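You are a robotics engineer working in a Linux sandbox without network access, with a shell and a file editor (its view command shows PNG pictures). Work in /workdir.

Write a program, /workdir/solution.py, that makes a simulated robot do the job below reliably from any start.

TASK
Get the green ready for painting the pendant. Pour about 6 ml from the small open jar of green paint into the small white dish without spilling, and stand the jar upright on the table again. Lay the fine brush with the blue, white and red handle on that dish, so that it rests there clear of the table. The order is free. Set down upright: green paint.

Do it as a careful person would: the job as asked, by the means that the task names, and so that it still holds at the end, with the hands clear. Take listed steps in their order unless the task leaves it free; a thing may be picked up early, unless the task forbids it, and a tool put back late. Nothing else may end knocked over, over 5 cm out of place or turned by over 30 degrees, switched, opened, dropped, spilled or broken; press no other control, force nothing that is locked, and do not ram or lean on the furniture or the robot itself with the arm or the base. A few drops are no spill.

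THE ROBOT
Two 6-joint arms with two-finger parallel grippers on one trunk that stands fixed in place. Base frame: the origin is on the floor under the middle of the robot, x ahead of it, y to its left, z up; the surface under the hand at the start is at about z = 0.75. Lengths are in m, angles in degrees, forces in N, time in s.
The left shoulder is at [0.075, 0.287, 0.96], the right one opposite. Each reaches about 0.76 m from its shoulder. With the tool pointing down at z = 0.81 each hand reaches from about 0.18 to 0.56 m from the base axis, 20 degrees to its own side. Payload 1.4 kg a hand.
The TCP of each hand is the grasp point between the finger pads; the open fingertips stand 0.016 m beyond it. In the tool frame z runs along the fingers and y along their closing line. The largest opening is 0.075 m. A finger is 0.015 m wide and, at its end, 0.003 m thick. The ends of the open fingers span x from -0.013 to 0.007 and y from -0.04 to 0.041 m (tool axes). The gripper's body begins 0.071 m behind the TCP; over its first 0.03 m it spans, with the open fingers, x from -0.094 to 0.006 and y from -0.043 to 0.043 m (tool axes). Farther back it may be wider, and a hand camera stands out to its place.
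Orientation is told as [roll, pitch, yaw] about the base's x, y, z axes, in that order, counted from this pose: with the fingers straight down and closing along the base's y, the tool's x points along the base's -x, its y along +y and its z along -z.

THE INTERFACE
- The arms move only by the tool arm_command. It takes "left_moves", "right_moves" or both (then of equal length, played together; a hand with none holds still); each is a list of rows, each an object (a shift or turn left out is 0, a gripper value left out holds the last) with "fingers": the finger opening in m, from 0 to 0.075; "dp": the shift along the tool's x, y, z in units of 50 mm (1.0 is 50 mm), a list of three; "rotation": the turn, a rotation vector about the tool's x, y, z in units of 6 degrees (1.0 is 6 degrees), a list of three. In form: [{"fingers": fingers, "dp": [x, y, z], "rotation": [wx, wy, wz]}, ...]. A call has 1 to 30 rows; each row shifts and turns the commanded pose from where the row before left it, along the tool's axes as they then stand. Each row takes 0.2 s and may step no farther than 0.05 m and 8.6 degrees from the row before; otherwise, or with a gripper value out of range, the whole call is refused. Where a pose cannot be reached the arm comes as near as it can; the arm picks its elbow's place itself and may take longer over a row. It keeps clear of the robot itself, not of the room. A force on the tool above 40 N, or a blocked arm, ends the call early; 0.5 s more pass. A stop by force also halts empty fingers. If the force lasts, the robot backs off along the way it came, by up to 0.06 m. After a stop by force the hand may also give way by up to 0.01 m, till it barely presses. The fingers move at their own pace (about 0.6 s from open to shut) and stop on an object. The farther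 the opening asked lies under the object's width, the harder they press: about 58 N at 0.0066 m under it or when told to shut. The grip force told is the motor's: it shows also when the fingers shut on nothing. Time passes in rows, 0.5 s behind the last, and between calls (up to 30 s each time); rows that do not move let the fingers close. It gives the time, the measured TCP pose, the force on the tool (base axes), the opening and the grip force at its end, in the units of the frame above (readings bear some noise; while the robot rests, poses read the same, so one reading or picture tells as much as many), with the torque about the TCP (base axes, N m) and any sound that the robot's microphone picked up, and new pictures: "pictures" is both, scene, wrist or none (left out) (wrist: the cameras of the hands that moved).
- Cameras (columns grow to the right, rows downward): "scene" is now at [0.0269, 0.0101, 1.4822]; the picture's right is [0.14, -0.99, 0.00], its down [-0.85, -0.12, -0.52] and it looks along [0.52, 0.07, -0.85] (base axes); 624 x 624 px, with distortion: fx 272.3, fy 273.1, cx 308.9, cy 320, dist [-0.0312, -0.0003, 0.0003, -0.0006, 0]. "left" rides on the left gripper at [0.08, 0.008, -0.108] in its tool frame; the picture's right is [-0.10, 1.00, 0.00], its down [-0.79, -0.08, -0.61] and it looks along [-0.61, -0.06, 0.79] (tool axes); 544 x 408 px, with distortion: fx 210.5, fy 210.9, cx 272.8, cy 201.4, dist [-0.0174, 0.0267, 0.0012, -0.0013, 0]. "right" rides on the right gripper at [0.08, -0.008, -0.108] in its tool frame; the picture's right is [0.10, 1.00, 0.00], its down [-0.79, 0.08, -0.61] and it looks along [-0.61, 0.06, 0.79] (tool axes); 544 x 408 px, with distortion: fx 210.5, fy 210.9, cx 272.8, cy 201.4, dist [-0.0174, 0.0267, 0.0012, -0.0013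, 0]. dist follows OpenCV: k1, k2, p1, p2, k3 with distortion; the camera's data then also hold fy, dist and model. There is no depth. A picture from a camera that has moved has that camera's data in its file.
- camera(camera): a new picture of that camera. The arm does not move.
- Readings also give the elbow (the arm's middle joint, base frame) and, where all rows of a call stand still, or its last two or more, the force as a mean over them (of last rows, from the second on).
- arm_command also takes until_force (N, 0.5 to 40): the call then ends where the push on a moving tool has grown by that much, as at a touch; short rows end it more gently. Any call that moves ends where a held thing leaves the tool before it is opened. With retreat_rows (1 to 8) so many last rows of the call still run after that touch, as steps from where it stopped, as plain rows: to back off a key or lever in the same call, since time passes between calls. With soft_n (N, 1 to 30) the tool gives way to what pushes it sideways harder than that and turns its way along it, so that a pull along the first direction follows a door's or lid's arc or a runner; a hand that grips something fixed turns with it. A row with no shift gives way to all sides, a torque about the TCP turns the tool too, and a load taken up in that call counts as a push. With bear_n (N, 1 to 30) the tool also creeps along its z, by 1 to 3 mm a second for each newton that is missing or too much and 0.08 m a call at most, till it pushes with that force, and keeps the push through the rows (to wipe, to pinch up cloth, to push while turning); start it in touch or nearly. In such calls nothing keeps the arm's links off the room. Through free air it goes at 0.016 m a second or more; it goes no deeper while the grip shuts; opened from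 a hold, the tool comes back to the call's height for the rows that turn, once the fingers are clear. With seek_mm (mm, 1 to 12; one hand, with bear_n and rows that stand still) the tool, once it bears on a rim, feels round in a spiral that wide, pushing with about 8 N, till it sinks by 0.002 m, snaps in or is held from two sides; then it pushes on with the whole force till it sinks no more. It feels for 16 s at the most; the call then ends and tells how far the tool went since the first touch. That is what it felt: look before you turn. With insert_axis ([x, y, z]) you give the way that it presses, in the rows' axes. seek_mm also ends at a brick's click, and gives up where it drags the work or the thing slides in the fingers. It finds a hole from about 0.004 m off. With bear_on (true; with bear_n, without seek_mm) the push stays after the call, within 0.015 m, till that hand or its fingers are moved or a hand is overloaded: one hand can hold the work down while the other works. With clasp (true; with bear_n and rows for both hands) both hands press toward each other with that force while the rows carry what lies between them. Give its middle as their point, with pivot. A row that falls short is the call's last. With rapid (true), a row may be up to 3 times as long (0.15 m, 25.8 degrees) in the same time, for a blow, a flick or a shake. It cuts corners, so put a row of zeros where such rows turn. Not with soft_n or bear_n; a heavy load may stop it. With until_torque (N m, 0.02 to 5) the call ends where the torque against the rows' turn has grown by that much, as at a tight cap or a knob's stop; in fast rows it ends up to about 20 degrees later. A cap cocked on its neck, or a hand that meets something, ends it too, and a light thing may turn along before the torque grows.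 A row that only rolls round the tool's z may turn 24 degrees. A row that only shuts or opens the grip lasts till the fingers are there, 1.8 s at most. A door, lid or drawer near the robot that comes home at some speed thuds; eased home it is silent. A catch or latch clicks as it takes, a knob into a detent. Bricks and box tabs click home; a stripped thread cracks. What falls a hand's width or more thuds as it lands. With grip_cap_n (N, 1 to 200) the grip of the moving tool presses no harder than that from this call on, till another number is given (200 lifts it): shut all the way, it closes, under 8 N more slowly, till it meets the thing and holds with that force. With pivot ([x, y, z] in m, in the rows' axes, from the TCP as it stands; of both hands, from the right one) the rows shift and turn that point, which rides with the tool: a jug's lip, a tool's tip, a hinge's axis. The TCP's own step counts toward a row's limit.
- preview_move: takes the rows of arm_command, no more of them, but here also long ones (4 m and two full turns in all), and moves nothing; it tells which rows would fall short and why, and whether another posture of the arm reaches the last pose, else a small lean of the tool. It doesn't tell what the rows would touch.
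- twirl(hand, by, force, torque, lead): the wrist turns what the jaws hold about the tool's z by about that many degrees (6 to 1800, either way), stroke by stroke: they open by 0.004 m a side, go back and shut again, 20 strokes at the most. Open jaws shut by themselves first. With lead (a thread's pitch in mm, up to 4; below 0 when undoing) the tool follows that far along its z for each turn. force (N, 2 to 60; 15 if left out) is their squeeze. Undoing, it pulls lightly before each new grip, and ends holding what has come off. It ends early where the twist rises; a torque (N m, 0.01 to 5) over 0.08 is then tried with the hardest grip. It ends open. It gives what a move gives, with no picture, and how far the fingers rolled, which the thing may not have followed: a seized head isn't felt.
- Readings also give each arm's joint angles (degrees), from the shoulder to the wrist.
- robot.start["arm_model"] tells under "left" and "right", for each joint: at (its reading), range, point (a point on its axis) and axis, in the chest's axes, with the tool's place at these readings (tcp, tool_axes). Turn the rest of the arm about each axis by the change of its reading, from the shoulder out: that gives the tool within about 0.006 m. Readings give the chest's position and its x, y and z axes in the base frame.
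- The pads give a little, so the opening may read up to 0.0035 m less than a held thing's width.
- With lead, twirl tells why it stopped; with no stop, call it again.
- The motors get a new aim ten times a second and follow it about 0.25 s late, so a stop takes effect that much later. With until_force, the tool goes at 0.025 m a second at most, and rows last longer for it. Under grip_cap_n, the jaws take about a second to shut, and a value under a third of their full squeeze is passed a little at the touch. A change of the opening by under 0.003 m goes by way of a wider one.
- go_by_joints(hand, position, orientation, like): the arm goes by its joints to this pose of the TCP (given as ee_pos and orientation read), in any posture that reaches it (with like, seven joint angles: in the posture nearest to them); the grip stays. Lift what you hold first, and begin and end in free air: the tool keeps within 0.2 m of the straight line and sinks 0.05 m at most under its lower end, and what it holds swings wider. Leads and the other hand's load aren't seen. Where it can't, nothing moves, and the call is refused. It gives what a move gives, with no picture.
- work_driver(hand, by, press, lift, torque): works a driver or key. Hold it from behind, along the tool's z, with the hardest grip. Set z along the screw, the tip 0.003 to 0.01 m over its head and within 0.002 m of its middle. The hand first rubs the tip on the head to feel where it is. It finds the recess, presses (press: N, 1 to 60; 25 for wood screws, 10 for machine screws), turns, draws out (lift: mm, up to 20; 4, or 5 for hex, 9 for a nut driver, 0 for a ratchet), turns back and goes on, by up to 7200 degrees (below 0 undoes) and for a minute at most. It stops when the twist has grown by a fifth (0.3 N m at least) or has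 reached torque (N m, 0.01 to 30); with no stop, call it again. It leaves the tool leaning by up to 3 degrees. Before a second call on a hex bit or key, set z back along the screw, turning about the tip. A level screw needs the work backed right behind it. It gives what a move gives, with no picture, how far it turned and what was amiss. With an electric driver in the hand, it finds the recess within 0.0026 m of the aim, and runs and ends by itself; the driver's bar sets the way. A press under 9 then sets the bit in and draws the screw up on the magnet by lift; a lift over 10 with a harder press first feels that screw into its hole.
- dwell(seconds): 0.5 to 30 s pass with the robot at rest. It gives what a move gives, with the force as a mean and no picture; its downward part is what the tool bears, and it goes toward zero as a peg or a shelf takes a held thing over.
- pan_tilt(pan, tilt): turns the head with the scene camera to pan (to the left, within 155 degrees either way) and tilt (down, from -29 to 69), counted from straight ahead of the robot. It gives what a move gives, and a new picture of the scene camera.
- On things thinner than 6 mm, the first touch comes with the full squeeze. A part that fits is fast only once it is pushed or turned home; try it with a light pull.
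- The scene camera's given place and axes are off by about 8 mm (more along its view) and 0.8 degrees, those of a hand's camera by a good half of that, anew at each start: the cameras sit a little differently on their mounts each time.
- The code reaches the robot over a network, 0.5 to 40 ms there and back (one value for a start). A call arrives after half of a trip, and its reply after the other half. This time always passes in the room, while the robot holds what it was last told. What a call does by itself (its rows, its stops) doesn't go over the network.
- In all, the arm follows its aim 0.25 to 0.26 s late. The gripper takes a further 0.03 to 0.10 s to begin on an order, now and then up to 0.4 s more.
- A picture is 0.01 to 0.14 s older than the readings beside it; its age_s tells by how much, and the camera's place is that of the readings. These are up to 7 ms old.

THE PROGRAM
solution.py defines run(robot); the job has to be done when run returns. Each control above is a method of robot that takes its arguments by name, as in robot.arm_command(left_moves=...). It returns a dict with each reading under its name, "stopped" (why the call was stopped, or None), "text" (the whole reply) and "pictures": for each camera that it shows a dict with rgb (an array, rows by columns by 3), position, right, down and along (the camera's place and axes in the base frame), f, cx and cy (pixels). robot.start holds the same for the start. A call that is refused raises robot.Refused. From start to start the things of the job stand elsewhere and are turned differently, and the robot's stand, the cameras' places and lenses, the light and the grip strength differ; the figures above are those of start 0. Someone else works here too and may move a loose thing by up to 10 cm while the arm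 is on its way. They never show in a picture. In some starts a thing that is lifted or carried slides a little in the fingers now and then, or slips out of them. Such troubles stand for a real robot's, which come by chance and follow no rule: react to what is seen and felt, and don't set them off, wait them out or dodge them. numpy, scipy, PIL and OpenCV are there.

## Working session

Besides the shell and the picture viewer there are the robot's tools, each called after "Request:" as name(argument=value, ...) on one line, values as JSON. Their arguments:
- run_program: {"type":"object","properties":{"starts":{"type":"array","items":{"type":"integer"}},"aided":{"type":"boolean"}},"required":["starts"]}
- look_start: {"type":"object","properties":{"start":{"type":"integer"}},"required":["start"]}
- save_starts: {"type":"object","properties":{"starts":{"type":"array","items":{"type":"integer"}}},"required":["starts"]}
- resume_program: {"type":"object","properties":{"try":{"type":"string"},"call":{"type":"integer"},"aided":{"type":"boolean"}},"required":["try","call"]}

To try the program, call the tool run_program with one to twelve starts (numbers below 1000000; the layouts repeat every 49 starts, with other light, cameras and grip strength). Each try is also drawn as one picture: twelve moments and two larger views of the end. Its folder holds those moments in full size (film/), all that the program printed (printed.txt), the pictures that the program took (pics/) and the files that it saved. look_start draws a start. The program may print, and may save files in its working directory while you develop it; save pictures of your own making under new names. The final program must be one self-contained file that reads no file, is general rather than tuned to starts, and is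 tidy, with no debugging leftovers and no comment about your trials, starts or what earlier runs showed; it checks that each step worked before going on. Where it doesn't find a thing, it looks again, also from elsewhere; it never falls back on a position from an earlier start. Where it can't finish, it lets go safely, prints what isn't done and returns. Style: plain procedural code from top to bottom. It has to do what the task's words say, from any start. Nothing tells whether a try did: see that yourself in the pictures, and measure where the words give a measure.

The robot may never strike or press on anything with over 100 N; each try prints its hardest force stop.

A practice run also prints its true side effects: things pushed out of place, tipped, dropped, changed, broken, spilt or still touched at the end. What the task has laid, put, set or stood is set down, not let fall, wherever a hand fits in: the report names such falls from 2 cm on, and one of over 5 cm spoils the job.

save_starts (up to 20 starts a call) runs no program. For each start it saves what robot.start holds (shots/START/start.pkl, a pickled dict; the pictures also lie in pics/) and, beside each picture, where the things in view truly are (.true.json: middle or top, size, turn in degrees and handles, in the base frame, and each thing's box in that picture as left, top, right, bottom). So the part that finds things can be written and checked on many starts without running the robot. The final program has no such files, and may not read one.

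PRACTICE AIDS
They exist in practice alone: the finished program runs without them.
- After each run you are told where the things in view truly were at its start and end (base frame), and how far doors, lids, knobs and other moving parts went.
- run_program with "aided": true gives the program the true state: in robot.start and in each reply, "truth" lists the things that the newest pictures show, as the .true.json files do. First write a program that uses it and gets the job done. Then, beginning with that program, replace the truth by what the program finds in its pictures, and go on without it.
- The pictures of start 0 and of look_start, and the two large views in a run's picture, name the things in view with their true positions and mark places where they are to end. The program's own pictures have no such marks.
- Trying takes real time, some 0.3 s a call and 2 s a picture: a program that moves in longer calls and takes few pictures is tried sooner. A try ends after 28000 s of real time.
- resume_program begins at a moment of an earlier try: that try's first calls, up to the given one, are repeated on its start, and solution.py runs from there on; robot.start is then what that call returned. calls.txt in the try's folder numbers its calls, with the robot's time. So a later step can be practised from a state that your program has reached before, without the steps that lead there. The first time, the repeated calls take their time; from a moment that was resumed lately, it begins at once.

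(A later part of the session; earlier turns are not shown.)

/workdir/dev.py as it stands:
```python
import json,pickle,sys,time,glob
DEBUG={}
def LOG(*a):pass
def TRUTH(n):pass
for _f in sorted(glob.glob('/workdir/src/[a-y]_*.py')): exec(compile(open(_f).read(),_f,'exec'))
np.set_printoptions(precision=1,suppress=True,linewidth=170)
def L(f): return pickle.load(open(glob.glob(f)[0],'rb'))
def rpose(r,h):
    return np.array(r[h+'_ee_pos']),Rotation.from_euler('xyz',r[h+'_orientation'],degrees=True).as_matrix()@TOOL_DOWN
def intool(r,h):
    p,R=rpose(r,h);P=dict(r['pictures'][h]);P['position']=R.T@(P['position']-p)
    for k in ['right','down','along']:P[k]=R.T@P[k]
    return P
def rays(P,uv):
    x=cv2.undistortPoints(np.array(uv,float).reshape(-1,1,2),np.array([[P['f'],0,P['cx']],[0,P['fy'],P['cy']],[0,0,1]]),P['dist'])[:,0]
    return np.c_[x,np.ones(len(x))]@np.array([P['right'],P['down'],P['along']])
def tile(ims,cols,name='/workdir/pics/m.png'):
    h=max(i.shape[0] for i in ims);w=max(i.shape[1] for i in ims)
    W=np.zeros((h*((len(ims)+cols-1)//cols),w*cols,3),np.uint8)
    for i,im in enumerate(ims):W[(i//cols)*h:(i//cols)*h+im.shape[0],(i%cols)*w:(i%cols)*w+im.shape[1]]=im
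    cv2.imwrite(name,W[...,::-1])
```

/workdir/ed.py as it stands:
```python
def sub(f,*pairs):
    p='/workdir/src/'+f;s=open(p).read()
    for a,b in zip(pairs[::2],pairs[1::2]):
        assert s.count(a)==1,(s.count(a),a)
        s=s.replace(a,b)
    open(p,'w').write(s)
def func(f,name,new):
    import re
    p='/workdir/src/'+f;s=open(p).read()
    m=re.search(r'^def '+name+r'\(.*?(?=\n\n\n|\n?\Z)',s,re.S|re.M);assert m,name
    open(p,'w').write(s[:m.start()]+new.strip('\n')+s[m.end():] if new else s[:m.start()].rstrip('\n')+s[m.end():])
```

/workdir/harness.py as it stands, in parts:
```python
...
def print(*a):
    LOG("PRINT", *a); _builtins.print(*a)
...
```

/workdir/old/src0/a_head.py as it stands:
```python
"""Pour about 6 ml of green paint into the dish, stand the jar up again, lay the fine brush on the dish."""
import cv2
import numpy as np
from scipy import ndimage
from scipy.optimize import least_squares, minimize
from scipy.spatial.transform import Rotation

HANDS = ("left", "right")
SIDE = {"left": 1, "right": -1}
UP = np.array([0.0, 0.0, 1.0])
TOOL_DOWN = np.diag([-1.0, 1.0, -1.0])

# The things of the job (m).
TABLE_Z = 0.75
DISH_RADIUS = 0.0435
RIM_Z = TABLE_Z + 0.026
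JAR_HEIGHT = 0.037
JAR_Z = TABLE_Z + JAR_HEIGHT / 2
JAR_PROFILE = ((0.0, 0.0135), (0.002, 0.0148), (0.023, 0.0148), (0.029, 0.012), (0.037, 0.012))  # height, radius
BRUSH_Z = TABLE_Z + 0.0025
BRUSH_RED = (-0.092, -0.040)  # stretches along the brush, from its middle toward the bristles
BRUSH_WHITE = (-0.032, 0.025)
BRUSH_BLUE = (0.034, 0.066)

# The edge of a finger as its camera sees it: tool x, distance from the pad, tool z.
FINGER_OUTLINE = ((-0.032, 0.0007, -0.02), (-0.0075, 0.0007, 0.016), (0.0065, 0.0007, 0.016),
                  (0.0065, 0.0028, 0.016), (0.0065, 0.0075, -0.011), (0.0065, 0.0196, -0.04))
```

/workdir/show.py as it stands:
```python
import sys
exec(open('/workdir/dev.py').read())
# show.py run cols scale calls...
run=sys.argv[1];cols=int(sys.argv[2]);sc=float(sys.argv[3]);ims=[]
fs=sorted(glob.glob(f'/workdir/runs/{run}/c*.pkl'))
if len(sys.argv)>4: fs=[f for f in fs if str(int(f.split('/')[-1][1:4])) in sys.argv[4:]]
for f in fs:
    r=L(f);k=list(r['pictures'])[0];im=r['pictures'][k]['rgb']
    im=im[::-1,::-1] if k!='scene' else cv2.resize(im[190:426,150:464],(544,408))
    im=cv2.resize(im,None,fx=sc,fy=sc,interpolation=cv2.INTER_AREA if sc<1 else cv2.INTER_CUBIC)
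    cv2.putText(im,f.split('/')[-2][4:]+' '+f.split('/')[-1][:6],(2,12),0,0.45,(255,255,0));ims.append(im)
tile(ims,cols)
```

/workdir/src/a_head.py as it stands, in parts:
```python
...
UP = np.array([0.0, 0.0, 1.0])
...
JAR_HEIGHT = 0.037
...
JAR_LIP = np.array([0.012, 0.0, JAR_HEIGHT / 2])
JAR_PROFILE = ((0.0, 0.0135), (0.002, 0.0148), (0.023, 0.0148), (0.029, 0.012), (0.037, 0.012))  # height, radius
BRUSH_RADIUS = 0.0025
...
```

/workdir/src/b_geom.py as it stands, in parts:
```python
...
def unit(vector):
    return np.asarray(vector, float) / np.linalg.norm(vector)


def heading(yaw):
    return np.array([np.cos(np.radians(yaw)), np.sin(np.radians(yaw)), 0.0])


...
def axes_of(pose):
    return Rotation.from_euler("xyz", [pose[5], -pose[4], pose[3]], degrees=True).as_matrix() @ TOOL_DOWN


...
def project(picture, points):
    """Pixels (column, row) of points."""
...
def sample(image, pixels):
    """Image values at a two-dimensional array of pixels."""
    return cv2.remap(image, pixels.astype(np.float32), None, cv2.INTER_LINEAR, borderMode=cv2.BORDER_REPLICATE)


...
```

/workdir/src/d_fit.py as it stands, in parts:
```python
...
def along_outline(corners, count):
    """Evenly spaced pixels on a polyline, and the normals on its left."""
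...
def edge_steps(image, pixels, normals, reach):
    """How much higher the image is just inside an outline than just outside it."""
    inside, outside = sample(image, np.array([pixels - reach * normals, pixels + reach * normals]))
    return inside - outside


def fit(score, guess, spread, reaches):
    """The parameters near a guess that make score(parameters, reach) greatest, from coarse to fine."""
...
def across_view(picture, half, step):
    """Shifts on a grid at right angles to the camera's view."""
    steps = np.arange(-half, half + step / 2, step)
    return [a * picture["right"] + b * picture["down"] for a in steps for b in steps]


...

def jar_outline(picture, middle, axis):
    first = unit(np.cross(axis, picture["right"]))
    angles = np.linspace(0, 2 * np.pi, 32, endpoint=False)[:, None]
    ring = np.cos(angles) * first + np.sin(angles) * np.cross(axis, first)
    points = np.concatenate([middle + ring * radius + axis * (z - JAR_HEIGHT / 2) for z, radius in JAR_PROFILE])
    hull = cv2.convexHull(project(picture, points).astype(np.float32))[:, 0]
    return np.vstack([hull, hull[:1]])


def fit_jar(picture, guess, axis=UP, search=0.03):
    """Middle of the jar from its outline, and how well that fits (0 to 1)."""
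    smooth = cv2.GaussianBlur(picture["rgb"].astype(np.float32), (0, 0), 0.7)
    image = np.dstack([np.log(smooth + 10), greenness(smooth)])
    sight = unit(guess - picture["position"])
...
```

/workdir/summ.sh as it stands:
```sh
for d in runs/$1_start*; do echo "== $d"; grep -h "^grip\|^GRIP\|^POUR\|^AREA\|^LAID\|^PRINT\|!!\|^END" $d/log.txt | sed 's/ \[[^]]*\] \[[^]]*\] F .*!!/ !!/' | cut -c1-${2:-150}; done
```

Request:
run_program(starts=[1,2,3,4,5,8], aided=true)

```text
start 1: the program ran to its end; ended at 194 s after 180 calls; force stops 0; side effects: none; picture: runs/021_start1/film.png
truly, at the start (base frame, m): green paint jar middle [0.684, -0.081, 0.768], turned -50.0 degrees; mixing dish middle [0.493, 0.167, 0.763], turned -3.0 degrees; work table top [0.765, 0.0, 0.75], turned -90.0 degrees; fine paint brush middle [0.336, -0.071, 0.753], turned -138.0 degrees; sponge middle [0.53, -0.5, 0.766]; wooden liner brush middle [0.515, -0.345, 0.753], turned 103.0 degrees; flat paint brush middle [0.505, 0.335, 0.754], turned -98.0 degrees; half-painted pendant middle [0.55, -0.001, 0.751], turned -90.0 degrees; resin brush middle [0.538, 0.335, 0.753], turned -94.0 degrees; cotton bud middle [0.585, -0.36, 0.752], turned 70.0 degrees; cotton bud middle [0.608, -0.385, 0.752], turned 81.0 degrees; necklace middle [0.622, -0.462, 0.752], turned -90.0 degrees; blue paint jar lid middle [0.625, -0.275, 0.785], turned -80.0 degrees; blue paint jar middle [0.625, -0.275, 0.768], turned -80.0 degrees
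truly, at the end (base frame, m): green paint jar middle [0.603, 0.07, 0.768], turned 24.0 degrees; mixing dish middle [0.493, 0.167, 0.763], turned -3.0 degrees; work table top [0.765, 0.0, 0.75], turned -90.0 degrees; fine paint brush middle [0.497, 0.16, 0.778], turned -101.0 degrees; sponge middle [0.53, -0.5, 0.766]; flat paint brush middle [0.505, 0.335, 0.754], turned -98.0 degrees; wooden liner brush middle [0.515, -0.345, 0.753], turned 103.0 degrees; yellow pendant middle [0.58, 0.56, 0.805], turned -90.0 degrees; resin brush middle [0.538, 0.335, 0.753], turned -94.0 degrees; banding wheel middle [0.58, 0.56, 0.798], turned to -0.0 degrees (shut 0.0, open 360.0); pencil middle [0.48, 0.62, 0.754], turned -86.0 degrees; cotton bud middle [0.585, -0.36, 0.752], turned 70.0 degrees; banding wheel base middle [0.58, 0.56, 0.768], turned -90.0 degrees; cotton bud middle [0.608, -0.385, 0.752], turned 81.0 degrees; necklace middle [0.622, -0.462, 0.752], turned -90.0 degrees; blue paint jar lid middle [0.625, -0.275, 0.785], turned -80.0 degrees
truly, parts that move: banding wheel turns from 0 (shut) to 360 (open) degrees: -0 at the start, -0 to -0 on the way, -0 at the end

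start 2: the program ran to its end; ended at 148 s after 122 calls; force stops 0; side effects: none; picture: runs/021_start2/film.png
truly, at the start (base frame, m): green paint jar middle [0.434, -0.13, 0.768], turned 75.0 degrees; mixing dish middle [0.409, 0.089, 0.763], turned -111.0 degrees; work table top [0.715, 0.0, 0.75], turned -90.0 degrees; fine paint brush middle [0.263, -0.183, 0.753], turned -51.0 degrees; half-painted pendant middle [0.5, -0.001, 0.751], turned -90.0 degrees; sponge middle [0.48, -0.5, 0.766]; wooden liner brush middle [0.465, -0.345, 0.753], turned 103.0 degrees; flat paint brush middle [0.455, 0.335, 0.754], turned -98.0 degrees; resin brush middle [0.488, 0.335, 0.753], turned -94.0 degrees; green paint jar lid middle [0.552, -0.097, 0.755], turned -90.0 degrees; cotton bud middle [0.535, -0.36, 0.752], turned 70.0 degrees; cotton bud middle [0.558, -0.385, 0.752], turned 81.0 degrees; necklace middle [0.572, -0.462, 0.752], turned -90.0 degrees; blue paint jar lid middle [0.575, -0.275, 0.785], turned -80.0 degrees; yellow paint jar lid middle [0.705, 0.128, 0.785], turned -68.0 degrees; blue paint jar middle [0.575, -0.275, 0.768], turned -80.0 degrees
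truly, at the end (base frame, m): green paint jar middle [0.433, -0.049, 0.768], turned 102.0 degrees; mixing dish middle [0.409, 0.089, 0.763], turned -111.0 degrees; work table top [0.715, 0.0, 0.75], turned -90.0 degrees; fine paint brush middle [0.415, 0.092, 0.778], turned -32.0 degrees; sponge middle [0.48, -0.5, 0.766]; wooden liner brush middle [0.465, -0.345, 0.753], turned 103.0 degrees; flat paint brush middle [0.455, 0.335, 0.754], turned -98.0 degrees; yellow pendant middle [0.53, 0.56, 0.805], turned -90.0 degrees; banding wheel middle [0.53, 0.56, 0.798], turned to -0.0 degrees (shut 0.0, open 360.0); resin brush middle [0.488, 0.335, 0.753], turned -94.0 degrees; pencil middle [0.43, 0.62, 0.754], turned -86.0 degrees; cotton bud middle [0.535, -0.36, 0.752], turned 70.0 degrees; banding wheel base middle [0.53, 0.56, 0.768], turned -90.0 degrees; cotton bud middle [0.558, -0.385, 0.752], turned 81.0 degrees; necklace middle [0.572, -0.462, 0.752], turned -90.0 degrees; blue paint jar lid middle [0.575, -0.275, 0.785], turned -80.0 degrees
truly, parts that move: banding wheel turns from 0 (shut) to 360 (open) degrees: -0 at the start, -0 to -0 on the way, -0 at the end

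start 3: the program ran to its end; ended at 141 s after 118 calls; force stops 0; side effects: none; picture: runs/021_start3/film.png
truly, at the start (base frame, m): green paint jar middle [0.662, -0.027, 0.768], turned 26.0 degrees; mixing dish middle [0.522, 0.119, 0.763], turned -162.0 degrees; work table top [0.715, 0.0, 0.75], turned -90.0 degrees; fine paint brush middle [0.436, -0.137, 0.753], turned 2.0 degrees; half-painted pendant middle [0.5, -0.001, 0.751], turned -90.0 degrees; flat paint brush middle [0.455, 0.335, 0.754], turned -98.0 degrees; green paint jar lid middle [0.552, -0.097, 0.755], turned -90.0 degrees; resin brush middle [0.488, 0.335, 0.753], turned -94.0 degrees; wooden liner brush middle [0.465, -0.345, 0.753], turned 103.0 degrees; blue paint jar lid middle [0.575, -0.275, 0.785], turned -80.0 degrees; blue paint jar middle [0.575, -0.275, 0.768], turned -80.0 degrees; cotton bud middle [0.535, -0.36, 0.752], turned 70.0 degrees; red and white earring middle [0.647, -0.174, 0.751], turned 122.0 degrees; cotton bud middle [0.558, -0.385, 0.752], turned 81.0 degrees
truly, at the end (base frame, m): green paint jar middle [0.591, -0.011, 0.768], turned 30.0 degrees; mixing dish middle [0.521, 0.116, 0.763], turned -156.0 degrees; work table top [0.715, 0.0, 0.75], turned -90.0 degrees; fine paint brush middle [0.516, 0.103, 0.778], turned -43.0 degrees; flat paint brush middle [0.455, 0.335, 0.754], turned -98.0 degrees; sponge middle [0.48, -0.5, 0.766]; yellow pendant middle [0.53, 0.56, 0.805], turned -90.0 degrees; banding wheel middle [0.53, 0.56, 0.798], turned to -0.0 degrees (shut 0.0, open 360.0); resin brush middle [0.488, 0.335, 0.753], turned -94.0 degrees; wooden liner brush middle [0.465, -0.345, 0.753], turned 103.0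 degrees; pencil middle [0.43, 0.62, 0.754], turned -86.0 degrees; banding wheel base middle [0.53, 0.56, 0.768], turned -90.0 degrees; cotton bud middle [0.535, -0.36, 0.752], turned 70.0 degrees; cotton bud middle [0.558, -0.385, 0.752], turned 81.0 degrees; necklace middle [0.572, -0.462, 0.752], turned -90.0 degrees; blue paint jar lid middle [0.575, -0.275, 0.785], turned -80.0 degrees
truly, parts that move: banding wheel turns from 0 (shut) to 360 (open) degrees: -0 at the start, -0 to -0 on the way, -0 at the end

start 4: the program ran to its end; ended at 145 s after 122 calls; force stops 0; side effects: none; picture: runs/021_start4/film.png
truly, at the start (base frame, m): green paint jar middle [0.576, -0.01, 0.768], turned -140.0 degrees; mixing dish middle [0.498, 0.121, 0.763], turned 148.0 degrees; work table top [0.715, 0.0, 0.75], turned -90.0 degrees; fine paint brush middle [0.437, -0.175, 0.753], turned 15.0 degrees; flat paint brush middle [0.455, 0.335, 0.754], turned -98.0 degrees; half-painted pendant middle [0.5, -0.001, 0.751], turned -90.0 degrees; resin brush middle [0.488, 0.335, 0.753], turned -94.0 degrees; green paint jar lid middle [0.552, -0.097, 0.755], turned -90.0 degrees; wooden liner brush middle [0.465, -0.345, 0.753], turned 103.0 degrees; blue paint jar lid middle [0.575, -0.275, 0.785], turned -80.0 degrees
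truly, at the end (base frame, m): green paint jar middle [0.577, 0.005, 0.768], turned -134.0 degrees; mixing dish middle [0.498, 0.119, 0.763], turned 147.0 degrees; work table top [0.715, 0.0, 0.75], turned -90.0 degrees; fine paint brush middle [0.494, 0.114, 0.778], turned -37.0 degrees; sponge middle [0.48, -0.5, 0.766]; flat paint brush middle [0.455, 0.335, 0.754], turned -98.0 degrees; yellow pendant middle [0.53, 0.56, 0.805], turned -90.0 degrees; wooden liner brush middle [0.465, -0.345, 0.753], turned 103.0 degrees; banding wheel middle [0.53, 0.56, 0.798], turned to -0.0 degrees (shut 0.0, open 360.0); resin brush middle [0.488, 0.335, 0.753], turned -94.0 degrees; pencil middle [0.43, 0.62, 0.754], turned -86.0 degrees; banding wheel base middle [0.53, 0.56, 0.768], turned -90.0 degrees; cotton bud middle [0.535, -0.36, 0.752], turned 70.0 degrees; cotton bud middle [0.558, -0.385, 0.752], turned 81.0 degrees; necklace middle [0.572, -0.462, 0.752], turned -90.0 degrees; blue paint jar lid middle [0.575, -0.275, 0.785], turned -80.0 degrees
truly, parts that move: banding wheel turns from 0 (shut) to 360 (open) degrees: -0 at the start, -0 to -0 on the way, -0 at the end

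start 5: the program ran to its end; ended at 147 s after 121 calls; force stops 0; side effects: none; picture: runs/021_start5/film.png
truly, at the start (base frame, m): green paint jar middle [0.622, 0.018, 0.768], turned 18.0 degrees; mixing dish middle [0.338, -0.053, 0.763], turned -172.0 degrees; work table top [0.715, 0.0, 0.75], turned -90.0 degrees; fine paint brush middle [0.469, -0.142, 0.753], turned -68.0 degrees; half-painted pendant middle [0.5, -0.001, 0.751], turned -90.0 degrees; wooden liner brush middle [0.465, -0.345, 0.753], turned 103.0 degrees; flat paint brush middle [0.455, 0.335, 0.754], turned -98.0 degrees; green paint jar lid middle [0.552, -0.097, 0.755], turned -90.0 degrees; blue paint jar lid middle [0.575, -0.275, 0.785], turned -80.0 degrees; resin brush middle [0.488, 0.335, 0.753], turned -94.0 degrees; blue paint jar middle [0.575, -0.275, 0.768], turned -80.0 degrees; cotton bud middle [0.535, -0.36, 0.752], turned 70.0 degrees; cotton bud middle [0.558, -0.385, 0.752], turned 81.0 degrees; red and white earring middle [0.647, -0.174, 0.751], turned 122.0 degrees; yellow paint jar lid middle [0.705, 0.128, 0.785], turned -68.0 degrees; sponge middle [0.48, -0.5, 0.766]
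truly, at the end (base frame, m): green paint jar middle [0.443, 0.033, 0.768], turned 56.0 degrees; mixing dish middle [0.338, -0.053, 0.763], turned -171.0 degrees; work table top [0.715, 0.0, 0.75], turned -90.0 degrees; fine paint brush middle [0.338, -0.049, 0.778], turned -50.0 degrees; sponge middle [0.48, -0.5, 0.766]; wooden liner brush middle [0.465, -0.345, 0.753], turned 103.0 degrees; yellow pendant middle [0.53, 0.56, 0.805], turned -90.0 degrees; flat paint brush middle [0.455, 0.335, 0.754], turned -98.0 degrees; banding wheel middle [0.53, 0.56, 0.798], turned to -0.0 degrees (shut 0.0, open 360.0); resin brush middle [0.488, 0.335, 0.753], turned -94.0 degrees; cotton bud middle [0.535, -0.36, 0.752], turned 70.0 degrees; pencil middle [0.43, 0.62, 0.754], turned -86.0 degrees; cotton bud middle [0.558, -0.385, 0.752], turned 81.0 degrees; banding wheel base middle [0.53, 0.56, 0.768], turned -90.0 degrees; necklace middle [0.572, -0.462, 0.752], turned -90.0 degrees; blue paint jar lid middle [0.575, -0.275, 0.785], turned -80.0 degrees
truly, parts that move: banding wheel turns from 0 (shut) to 360 (open) degrees: -0 at the start, -0 to -0 on the way, -0 at the end

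start 8: the program ran to its end; ended at 229 s after 327 calls; force stops 6, the hardest at 40 N; side effects: none; picture: runs/021_start8/film.png
truly, at the start (base frame, m): green paint jar middle [0.712, 0.004, 0.768], turned 97.0 degrees; mixing dish middle [0.294, 0.132, 0.763], turned -111.0 degrees; work table top [0.765, 0.05, 0.75], turned -90.0 degrees; fine paint brush middle [0.268, -0.078, 0.753], turned 91.0 degrees; sponge middle [0.53, -0.45, 0.766]; flat paint brush middle [0.505, 0.385, 0.754], turned -98.0 degrees; wooden liner brush middle [0.515, -0.295, 0.753], turned 103.0 degrees; resin brush middle [0.538, 0.385, 0.753], turned -94.0 degrees; half-painted pendant middle [0.55, 0.048, 0.751], turned -90.0 degrees; cotton bud middle [0.585, -0.31, 0.752], turned 70.0 degrees; cotton bud middle [0.608, -0.335, 0.752], turned 81.0 degrees; necklace middle [0.622, -0.412, 0.752], turned -90.0 degrees; blue paint jar lid middle [0.625, -0.225, 0.785], turned -80.0 degrees
truly, at the end (base frame, m): green paint jar middle [0.712, 0.004, 0.768], turned 97.0 degrees; mixing dish middle [0.294, 0.132, 0.763], turned -111.0 degrees; work table top [0.765, 0.05, 0.75], turned -90.0 degrees; fine paint brush middle [0.293, 0.134, 0.778], turned 140.0 degrees; sponge middle [0.53, -0.45, 0.766]; flat paint brush middle [0.505, 0.385, 0.754], turned -98.0 degrees; wooden liner brush middle [0.515, -0.295, 0.753], turned 103.0 degrees; resin brush middle [0.538, 0.385, 0.753], turned -94.0 degrees; cotton bud middle [0.585, -0.31, 0.752], turned 70.0 degrees; necklace middle [0.622, -0.412, 0.752], turned -90.0 degrees; yellow pendant middle [0.58, 0.61, 0.805], turned -90.0 degrees; cotton bud middle [0.608, -0.335, 0.752], turned 81.0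 degrees; banding wheel middle [0.58, 0.61, 0.798], turned to -0.0 degrees (shut 0.0, open 360.0); pencil middle [0.48, 0.67, 0.754], turned -86.0 degrees; banding wheel base middle [0.58, 0.61, 0.768], turned -90.0 degrees; blue paint jar lid middle [0.625, -0.225, 0.785], turned -80.0 degrees
truly, parts that move: banding wheel turns from 0 (shut) to 360 (open) degrees: -0 at the start, -0 to -0 on the way, -0 at the end
Setback: the jar is not standing where it was expected
Setback: the fingers did not get round the jar
Setback: the fingers did not get round the jar
Setback: the jar is not standing where it was expected
Setback: the fingers did not get round the jar
Setback: the jar is not standing where it was expected
Setback: the jar is not standing where it was expected
Not done: pouring the paint
```

```bash
cd /workdir; sh summ.sh 021
```

```text
== runs/021_start1
grip right 0 48 0.2141
   #33 t=21.5 r 1 !! right hand out of reach, approached as far as the arm can: row 1 (row 1: the arm is stretched; short by 0.004 m and 0.0 degrees)
GRIP 0.0197 57.5 [-0.0012 0 0.0016] 48.9
grip left -15 43 0.15
GRIP 0.0277 57.2 [-0.0008 0 0.0021] 43.5
POUR 43.5 107.1 [[0.5 0.177 0.844] 26 109] [[0.493 0.167 0.763] -3 0]
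AREA 1290
LAID [0.004 -0.0084 0.0025]
END calls 180 clock 193.7 real 349.7
== runs/021_start2
grip left 0 43 0
GRIP 0.0281 49.8 [-0.0019 -0 0.0009] 43.3
POUR 43.3 107.1 [[0.419 0.102 0.841] -69 109] [[0.409 0.089 0.763] -111 0]
AREA 1338
LAID [0.0064 0.0038 0.0025]
END calls 122 clock 148 real 269.8
== runs/021_start3
grip left 15 52 1.05
GRIP 0.0265 57.1 [0.0026 0 0.0039] 52.8
POUR 52.8 107.2 [[0.535 0.129 0.836] -26 107] [[0.522 0.119 0.763] -162 0]
AREA 1212
LAID [0.0014 -0.0141 0.0025]
END calls 118 clock 141.2 real 275.8
== runs/021_start4
grip left 15 43 0.167
GRIP 0.029 58 [-0.0049 -0 0.0009] 42.4
POUR 42.4 107 [[0.507 0.134 0.837] 146 108] [[0.498 0.121 0.763] 148 0]
AREA 1328
LAID [-0.0046 -0.0033 0.0025]
END calls 122 clock 145.1 real 287.1
== runs/021_start5
grip right 15 43 0.15
GRIP 0.0274 53.9 [0.0022 0 0.0005] 43.6
POUR 43.6 107.2 [[0.339 -0.046 0.843] 161 108] [[0.338 -0.053 0.763] -171 0]
AREA 1389
LAID [-0.0006 0.0028 0.0025]
END calls 121 clock 146.7 real 291.9
== runs/021_start8
grip right 0 58 0.7051
   #37 t=21.7 r 2 !! right hand out of reach, approached as far as the arm can: row 2 (row 2: the arm is stretched; short by 0.007 m and 0.0 degrees)
   #38 t=22.7 rP 1 !! stopped in row 1 (right hand): the force on the tool passed its limit at 40 N (the readings are from after the stop); the comman
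   #39 t=23.9 r 4 !! right hand out of reach, approached as far as the arm can: row 1 (row 1: the arm is stretched; short by 0.008 m and 0.0 degrees) 
   #41 t=25.6 r 3 !! right hand out of reach, approached as far as the arm can: row 2 (row 2: the arm is stretched; short by 0.006 m and 0.0 degrees)
PRINT Setback: the jar is not standing where it was expected
grip right 0 58 0.7051
   #83 t=53.1 r 1 !! right hand out of reach, approached as far as the arm can: row 1 (row 1: the arm is stretched; short by 0.004 m and 0.0 degrees) 
PRINT Setback: the fingers did not get round the jar
grip right 0 58 0.7051
   #121 t=76.4 r 1 !! right hand out of reach, approached as far as the arm can: row 1 (row 1: the arm is stretched; short by 0.004 m and 0.0 degrees)
   #123 t=77.9 r 4 !! right hand out of reach, approached as far as the arm can: row 1 (row 1: the arm is stretched; short by 0.009 m and 0.0 degrees)
   #125 t=79.3 r 5 !! right hand out of reach, approached as far as the arm can: row 1 (row 1: the arm is stretched; short by 0.007 m and 0.0 degrees)
PRINT Setback: the fingers did not get round the jar
grip right 0 58 0.7051
PRINT Setback: the jar is not standing where it was expected
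grip right 0 58 0.7051
   #203 t=128.0 r 2 !! right hand out of reach, approached as far as the arm can: row 2 (row 2: the arm is stretched; short by 0.008 m and 0.0 degrees
   #205 t=129.7 r 5 !! right hand out of reach, approached as far as the arm can: row 1 (row 1: the arm is stretched; short by 0.006 m and 0.0 degrees
PRINT Setback: the fingers did not get round the jar
grip right 0 58 0.7051
   #243 t=153.1 r 1 !! right hand out of reach, approached as far as the arm can: row 1 (row 1: the arm is stretched; short by 0.004 m and 0.0 degrees
PRINT Setback: the jar is not standing where it was expected
   #245 t=154.7 l 3 !! stopped in row 2 (right hand): the force on the tool passed its limit at 40 N (the readings are from after the stop); the comma
grip right 0 58 0.7051
   #279 t=173.9 r 5 !! right hand out of reach, approached as far as the arm can: row 5 (row 5: the arm is stretched; short by 0.005 m and 0.0 degrees
PRINT Setback: the jar is not standing where it was expected
PRINT Not done: pouring the paint
   #322 t=219.4 r 3 !! right hand out of reach, approached as far as the arm can: row 1 (row 1: the arm can't take that pose from this posture; short 
LAID [-0.0032 0.0032 0.0025]
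END calls 327 clock 228.6 real 325.3
```

```bash
cd /workdir; cp -r src old/src1; grep -v "^      pv" runs/021_start1/log.txt | awk '/#30 /{p=1} p{print} /stand at/{exit}' | cut -c1-170; grep -m1 -A4 STAND runs/021_start1/log.txt | grep -v "#"; echo; grep -v "^      pv" runs/021_start8/log.txt | awk '/search_jar/{p=1} p{print} /PRINT/{n++; if(n==2)exit}' | cut -c1-150 | grep -v "search_[db]\|^way\| [lr] 3 "; python show.py 021_start1 4 0.7 32 34 37;cp pics/m.png pics/a.png; python show.py 021_start8 4 0.7 36 38 40 42; python - <<'E'
import cv2,numpy as np
cv2.imwrite('/workdir/pics/m.png',np.vstack([cv2.imread('/workdir/pics/a.png'),cv2.imread('/workdir/pics/m.png')]))
E
```

```text
   #30 t=18.6 rP 1 [0.6836 -0.0768 0.795] [-0.1 -48.8 19] F [-8.1 -3.4 1.2] w 0.0651 0.1
fit_jar [0.7061 -0.0657 0.7693] 0.7086 truth [[0.684 -0.081 0.768] -50 0]
   #31 t=20.0 r 4 [0.7056 -0.0669 0.7718] [0 -48.8 19] F [-8.4 -3.5 2.1] w 0.0651 0.1
   #32 t=20.7 rP 1 [0.7056 -0.0668 0.7719] [0 -48.8 19] F [-6.4 -3 1.8] w 0.0651 0
fit_jar [0.7102 -0.064 0.7726] 0.5919 truth [[0.684 -0.081 0.768] -50 0]
miss [0.0032 0.0023 0.0028]
   #33 t=21.5 r 1 [0.7068 -0.0659 0.7725] [0 -48.9 19] F [-3.5 -1.6 0.3] w 0.0651 0.1 !! right hand out of reach, approached as far as the arm can: row 1 (row 1: the arm 
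   #34 t=22.2 rP 1 [0.7068 -0.0659 0.7725] [0 -48.9 19] F [-2.8 -1.3 1.9] w 0.0651 0.1
fit_jar [0.7088 -0.0648 0.7729] 0.6052 truth [[0.684 -0.081 0.768] -50 0]
miss [0.0006 0.0006 0.0024]
   #35 t=23.6 r 3 [0.707 -0.0657 0.773] [0.2 -48.9 18.5] F [-0.9 -1 1.1] w 0.0197 57.5
GRIP 0.0197 57.5 [-0.0012 0 0.0016] 48.9
   #36 t=24.9 r 4 [0.6927 -0.0711 0.7819] [0.1 -46.3 18.6] F [9.1 2.2 -2.9] w 0.0197 57
   #37 t=25.6 rP 1 [0.6927 -0.0711 0.7818] [0.1 -46.3 18.6] F [7.7 2.6 -0.8] w 0.0197 56.9
held jar [-0.0009 0.0055 0.0016] 0.6445 0.005478 truth [[0.669 -0.084 0.777] -49 2]
stand at [0.535 -0.083 0.7685] 0 0.2161 0.051
STAND [0.5379 -0.0867 0.7715]
fit_jar [0.5414 -0.0783 0.7641] 0.6915 truth [[0.511 -0.098 0.768] -48 0]

search_jar 0.7687 [0.724 -0.008 0.7685]
grip right 0 58 0.7051
   #31 t=14.7 r 20 [0.63 -0.0486 0.8551] [-0.5 -58.7 24.3] F [-10 -4.9 1.6] w 0.065 0
   #32 t=15.4 rP 1 [0.63 -0.0481 0.8555] [-0.5 -58.7 24.3] F [-5.8 -3.3 1.6] w 0.065 0
fit_jar [0.7097 0.0087 0.7868] 0.8269 truth [[0.712 0.004 0.768] 97 0]
   #33 t=17.6 r 7 [0.6712 -0.0081 0.8327] [-0.5 -58.8 24.2] F [-10.3 -5.4 1.3] w 0.065 0.1
   #34 t=18.3 rP 1 [0.6712 -0.0081 0.8329] [-0.5 -58.8 24.3] F [-6.8 -3.9 1.3] w 0.065 0.2
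fit_jar [0.7097 0.0084 0.7839] 0.8276 truth [[0.712 0.004 0.768] 97 0]
   #35 t=19.9 r 5 [0.7055 0.0063 0.8097] [-0.4 -59.4 24.1] F [-16 -6.5 2.1] w 0.065 0.1
   #36 t=20.6 rP 1 [0.7032 0.0048 0.8009] [-0.4 -58.3 24.1] F [-13.1 -6.3 1.9] w 0.065 0.1
fit_jar [0.723 0.0115 0.7843] 0.879 truth [[0.712 0.004 0.768] 97 0]
miss [0.0124 0.0035 0.0025]
   #37 t=21.7 r 2 [0.7099 0.0071 0.8058] [-0.1 -59.1 23.8] F [-22.8 -10.8 8.7] w 0.065 1 !! right hand out of reach, approached as far as the arm can:
   #38 t=22.7 rP 1 [0.6995 0.0033 0.779] [-0.2 -55.6 24] F [-3.8 -1.4 1.2] w 0.065 0 !! stopped in row 1 (right hand): the force on the tool passed it
fit_jar [0.735 0.0175 0.7859] 0.8648 truth [[0.712 0.004 0.768] 97 0]
miss [0.0281 0.011 0.026]
   #39 t=23.9 r 4 [0.7001 0.0025 0.7785] [-0.1 -55.7 23.8] F [-0.6 0.5 -2.9] w 0.065 0.1 !! right hand out of reach, approached as far as the arm can:
   #40 t=24.6 rP 1 [0.7 0.0027 0.7806] [-0.1 -56 23.8] F [10.1 5.2 -1.7] w 0.065 0.1
fit_jar [0.7241 0.0116 0.773] 0.899 truth [[0.712 0.004 0.768] 97 0]
miss [0.0166 0.0056 0.0115]
   #42 t=26.3 rP 1 [0.6931 -0.0005 0.7561] [0 -52.8 23.8] F [-1.6 0 -4.4] w 0.065 0.1
fit_jar [0.7434 0.0203 0.76] 0.4908 truth [[0.712 0.004 0.768] 97 0]
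PRINT Setback: the jar is not standing where it was expected
   #45 t=30.3 r 5 [0.6722 -0.01 0.8764] [0.2 -56.5 23.7] F [7.8 4 -1.4] w 0.0701 0
   #46 t=34.2 r 17 [0.3397 -0.4437 1.016] [1.6 -53.2 -1.3] F [4.8 -2.9 1.5] w 0.0701 0.1
   #47 picture scene
search_jar 0.752 [0.724 -0.008 0.7685]
grip right 0 58 0.7051
   #73 t=42.6 r 20 [0.6359 -0.0487 0.8751] [-0.4 -61.7 24.1] F [1 0.1 1.3] w 0.0646 0.2
   #74 t=43.3 rP 1 [0.6358 -0.0484 0.8749] [-0.4 -61.7 24.1] F [-2.9 -2 0.2] w 0.0646 0.1
fit_jar [0.7104 0.0084 0.7869] 0.8258 truth [[0.712 0.004 0.768] 97 0]
   #75 t=45.4 r 7 [0.6788 -0.0096 0.8559] [-0.2 -61.9 24] F [-12.6 -5.7 0.7] w 0.0646 0.1
   #76 t=46.1 rP 1 [0.6788 -0.0094 0.8562] [-0.2 -62 24] F [-6.7 -4.4 0.8] w 0.0646 0.1
fit_jar [0.7105 0.0082 0.7843] 0.8132 truth [[0.712 0.004 0.768] 97 0]
   #77 t=47.9 r 6 [0.7051 0.006 0.7998] [-0.3 -61.4 24.1] F [-13.2 -6.7 1.5] w 0.0646 0
   #78 t=48.6 rP 1 [0.7063 0.0066 0.803] [-0.3 -61.8 24.1] F [-13.1 -6 1.8] w 0.0646 0
fit_jar [0.72 0.0131 0.7831] 0.8505 truth [[0.712 0.004 0.768] 97 0]
miss [0.0062 0.0033 -0.0008]
   #79 t=49.5 r 1 [0.7141 0.0101 0.8079] [-0.3 -62.3 24] F [-3.5 -1.8 1.3] w 0.0646 0.1
   #80 t=50.2 rP 1 [0.7129 0.01 0.8053] [-0.3 -61.9 24.1] F [-10.7 -4.6 2] w 0.0646 0
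fit_jar [0.7227 0.0132 0.7826] 0.8353 truth [[0.712 0.004 0.768] 97 0]
miss [0.0024 -0.0001 -0.0036]
   #81 t=51.1 r 1 [0.7155 0.0108 0.8032] [-0.3 -62.1 24] F [-14 -6.9 2.8] w 0.0646 0
   #82 t=51.8 rP 1 [0.715 0.0108 0.8015] [-0.3 -61.9 24.1] F [-9.2 -5.1 2.1] w 0.0646 0.1
fit_jar [0.7273 0.0158 0.7828] 0.8603 truth [[0.712 0.004 0.768] 97 0]
miss [0.0048 0.0018 0.0005]
   #83 t=53.1 r 1 [0.7069 0.0065 0.7767] [0.3 -58.6 23.6] F [-6.2 -2.2 -2] w 0.0646 0.1 !! right hand out of reach, approached as far as the arm can: 
   #84 t=53.8 rP 1 [0.7033 0.0051 0.766] [0.3 -57.7 23.6] F [14.9 7.4 0.3] w 0.0646 0.1
fit_jar [0.744 0.023 0.7743] 0.688 truth [[0.712 0.004 0.768] 97 0]
miss [0.0332 0.0146 0.0274]
PRINT Setback: the fingers did not get round the jar
```

View /workdir/pics/m.png

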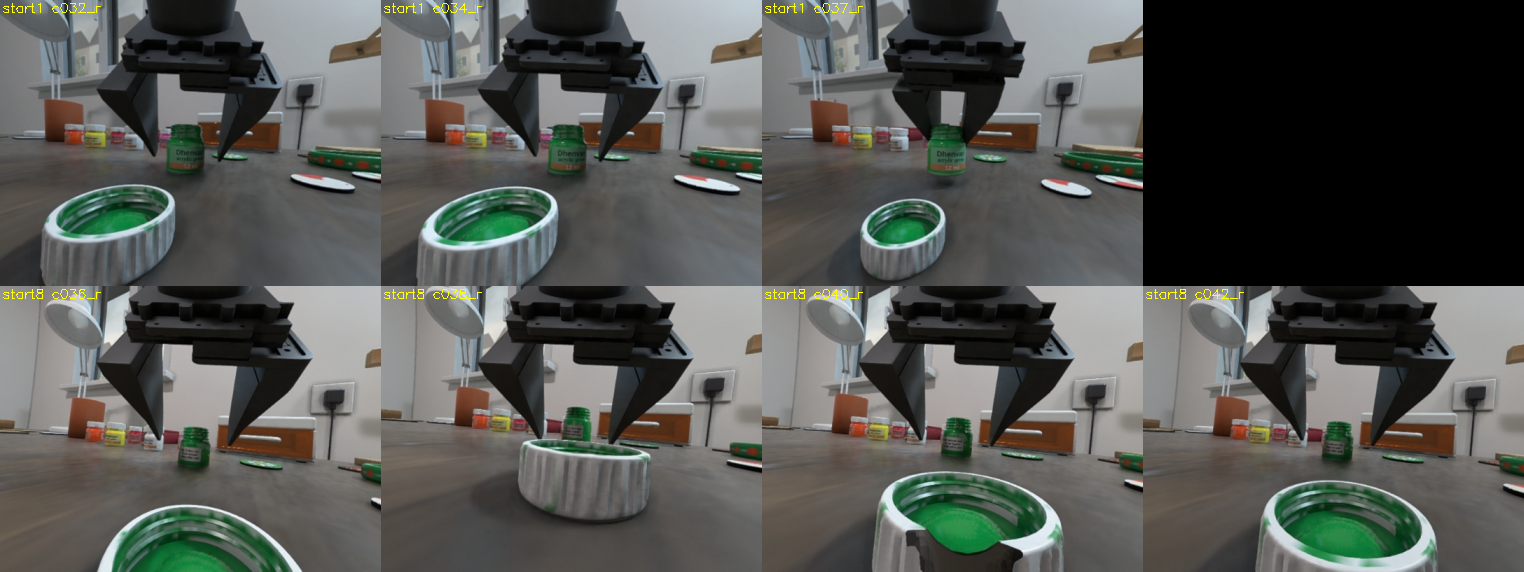

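```bash
cd /workdir; cat >> dev.py <<'E'
import re
def cases(runs,key):
    """(name, calibrated picture, pose, reply, logged vector, log line) for each log line starting with key"""
    for d in sorted(glob.glob('/workdir/runs/'+runs)):
        sh={};n=None
        for l in open(d+'/log.txt'):
            m=re.match(r'camera (\w+) \[(.*?)\]',l)
            if m: sh[m[1]]=np.array(m[2].split(),float)
            m=re.match(r'\s+#(\d+) t=\S+ ([lr])P',l)
            if m: n=int(m[1]);h={'l':'left','r':'right'}[m[2]]
            if l.startswith(key):
                r=L(f'{d}/c{n:03d}_{h}.pkl');P=dict(r['pictures'][h]);o=r[h+'_orientation'];pose=np.array([*r[h+'_ee_pos'],o[2],-o[1],o[0]])
                P['position']=P['position']+axes_of(pose)@sh[h];r['hand']=h
                m=re.search(r'\[([-\d.e ]+)\]',l)
                yield d.split('/')[-1].replace('_start','_')+'#%d'%n,P,pose,r,m and np.array(m[1].split(),float),l
def truth(r,n): return [t for t in r['truth'] if t['name']==n][0]
def crop_outline(P,out,name,half=45,sc=3):
    c=out.mean(0).round().astype(int);im=cv2.getRectSubPix(P['rgb'],(2*half+1,2*half+1),tuple(map(float,c)))
    im=cv2.resize(np.clip(im*1.4,0,255).astype(np.uint8),None,fx=sc,fy=sc,interpolation=cv2.INTER_CUBIC)
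    cv2.polylines(im,[np.round(((out-c+half+.5)*sc-.5)*16).astype(np.int32)],True,(255,0,0),1,cv2.LINE_AA,4)
    im=im[::-1,::-1].copy();cv2.putText(im,name,(2,12),0,0.45,(255,255,0));return im
E
python - <<'E'
exec(open('dev.py').read())
ims=[];cnt={}
for name,P,pose,r,v,l in cases('021_start*','fit_jar'):
    k=name.split('#')[0];cnt[k]=cnt.get(k,0)+1
    if cnt[k]>3:continue
    ims.append(crop_outline(P,jar_outline(P,v,UP),name+' '+l.split(']')[1].split()[0],42))
tile(ims,6)
E
```

```text
(no output)
```

View /workdir/pics/m.png

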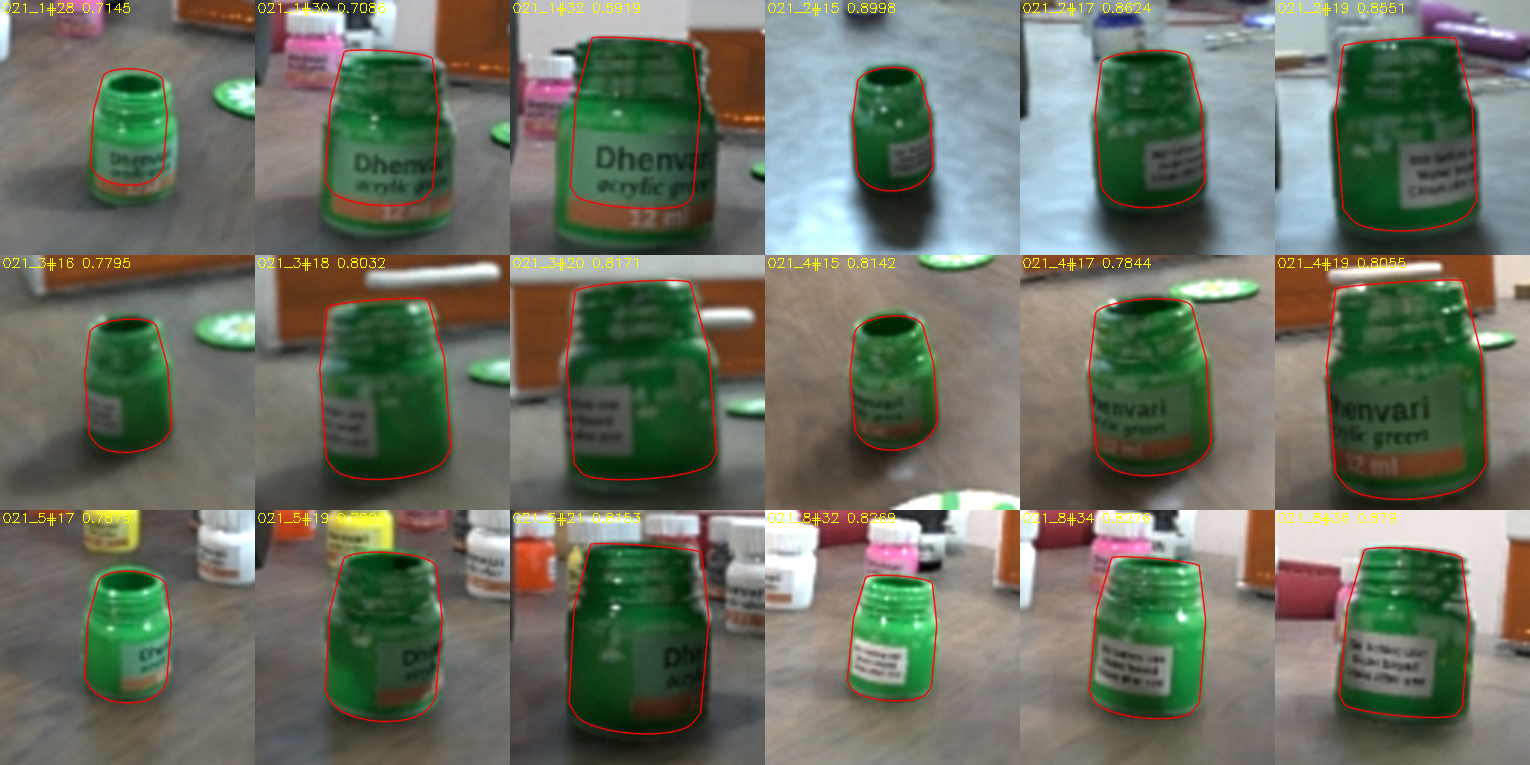

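```bash
cd /workdir
python - <<'E'
from ed import *
func('d_fit.py','jar_outline','''
def jar_outline(picture, middle, axis):
    """The outline of the jar's green: up one side, over the mouth, down the other side and round the foot."""
    foot = middle - axis * JAR_HEIGHT / 2
    side = unit(np.cross(foot - picture["position"], axis))
    camera_height = (picture["position"] - foot) @ axis
    points = []
    for sense in (1, -1):
        points += [(-sense * radius, 0, z) for z, radius in JAR_PROFILE[::sense]]
        z, radius = JAR_PROFILE[::sense][-1]
        points += [sense * radius * heading(180 - angle * np.sign(camera_height - z)) + z * UP for angle in range(15, 181, 15)]
    return project(picture, foot + np.array(points) @ [side, np.cross(axis, side), axis])
''')
func('d_fit.py','fit_jar','''
def fit_jar(picture, guess, axis, search):
    """Middle of the jar from its outline, and how well that fits (0 to 1)."""
    red, green, blue = np.moveaxis(cv2.GaussianBlur(picture["rgb"].astype(np.float32), (0, 0), 0.6), -1, 0)
    green = green - np.maximum(red, blue)
    sight = unit(guess - picture["position"])
    frame = np.array([picture["right"], np.cross(sight, picture["right"]), sight])
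    shifts = np.array(across_view(picture, search, 0.003))
    green /= max(np.percentile(sample(green, project(picture, [guess + shifts])), 97), 20)

    def score(values, reach):
        outline = jar_outline(picture, guess + values[:3] @ frame, unit(axis + values[3] * frame[0]))
        pixels, normals = along_outline(outline, 120)
        outside = sample(green, np.array([pixels + (reach + extra) * normals for extra in (2, 4, 6)]))
        return np.tanh(2 * edge_steps(green, pixels, normals, reach)).mean() - np.clip(outside.max(0), 0, 1).mean() / 2

    starts = [np.array([*frame @ shift, 0]) for shift in shifts]
    start = max(starts, key=lambda values: score(values, 4))
    fits = [fit(score, start + [0, 0, depth, 0], np.array([0.0007, 0.0007, 0.003, 0.01]), (4, 2, 1)) for depth in (-0.025, 0)]
    values = max(fits, key=lambda entry: entry[1])[0]
    DEBUG["axis"] = unit(axis + values[3] * frame[0])
    return guess + values[:3] @ frame, score(values, 2.5)
''')
sub('a_head.py','((0.0, 0.0135), (0.002, 0.0148), (0.023, 0.0148), (0.029, 0.012), (0.037, 0.012))','((0.0015, 0.013), (0.0035, 0.0147), (0.0245, 0.0147), (0.0275, 0.0122), (0.037, 0.012))')
E
cat > t7.py <<'E'
exec(open('dev.py').read())
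ims=[];cnt={};mean=[];rows=[]
for name,P,pose,r,v,l in cases(sys.argv[1],'fit_jar'):
    k=name.split('#')[0];cnt[k]=cnt.get(k,0)+1
    T=truth(r,'green paint jar')
    if T['tilt']>3 or (k=='021_8' and cnt[k]>3):continue
    t0=time.process_time();m,q=fit_jar(P,v,UP,0.018);t1=time.process_time()-t0
    s=unit(m-P['position']);d=np.linalg.norm(m-P['position'])
    rows.append((k,d,(m-T['centre'])@s,q))
    if cnt[k]<=3: ims.append(crop_outline(P,jar_outline(P,m,DEBUG['axis']),name+' %.2f'%q,42))
    if d<0.15:
        a=DEBUG['axis'];sd=unit(np.cross(s,a));u,w=np.meshgrid(np.arange(-127,128)*0.0002,np.arange(127,-128,-1)*0.0002)
        mean.append(sample(P['rgb'].astype(np.float32),project(P,m+u[...,None]*sd+w[...,None]*a)))
for k in cnt: print(k,' | '.join('%d %+.0f %.2f'%(d*1000,e*1000,q) for kk,d,e,q in rows if kk==k))
A=np.array([r[1:] for r in rows]);print(np.polyfit(A[:,0],A[:,1],1)*1000,t1)
M=np.mean(mean,0);g=np.clip((M[...,1]-np.maximum(M[...,0],M[...,2]))*4+30,0,255)
tile(ims[:16]+[(M*1.5).clip(0,255).astype(np.uint8),np.dstack([g]*3).astype(np.uint8)],6)
E
python t7.py '021_start*'
```

```text
021_1 254 +18 0.71 | 171 +23 0.61 | 142 +22 0.58 | 146 +27 0.53 | 194 +23 0.58 | 222 -3 0.85 | 162 -5 0.81 | 121 -3 0.74 | 122 -3 0.75 | 168 -7 0.59
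021_2 238 -5 0.90 | 167 -2 0.86 | 130 +0 0.82 | 132 +0 0.83 | 133 +1 0.82 | 134 +1 0.83 | 180 -3 0.80
021_3 222 -10 0.74 | 147 -4 0.77 | 126 +1 0.69 | 122 +1 0.71 | 119 +2 0.69 | 168 -5 0.79
021_4 249 +17 0.81 | 147 -11 0.63 | 120 -0 0.81 | 121 -1 0.81 | 122 -3 0.82 | 124 -2 0.81 | 181 +6 0.80
021_5 219 -10 0.79 | 159 -6 0.79 | 132 +2 0.73 | 127 +1 0.71 | 170 -6 0.83
021_8 225 -14 0.87 | 171 -9 0.86 | 144 +3 0.80
[13.2 -1.1] 0.257850598000001
```

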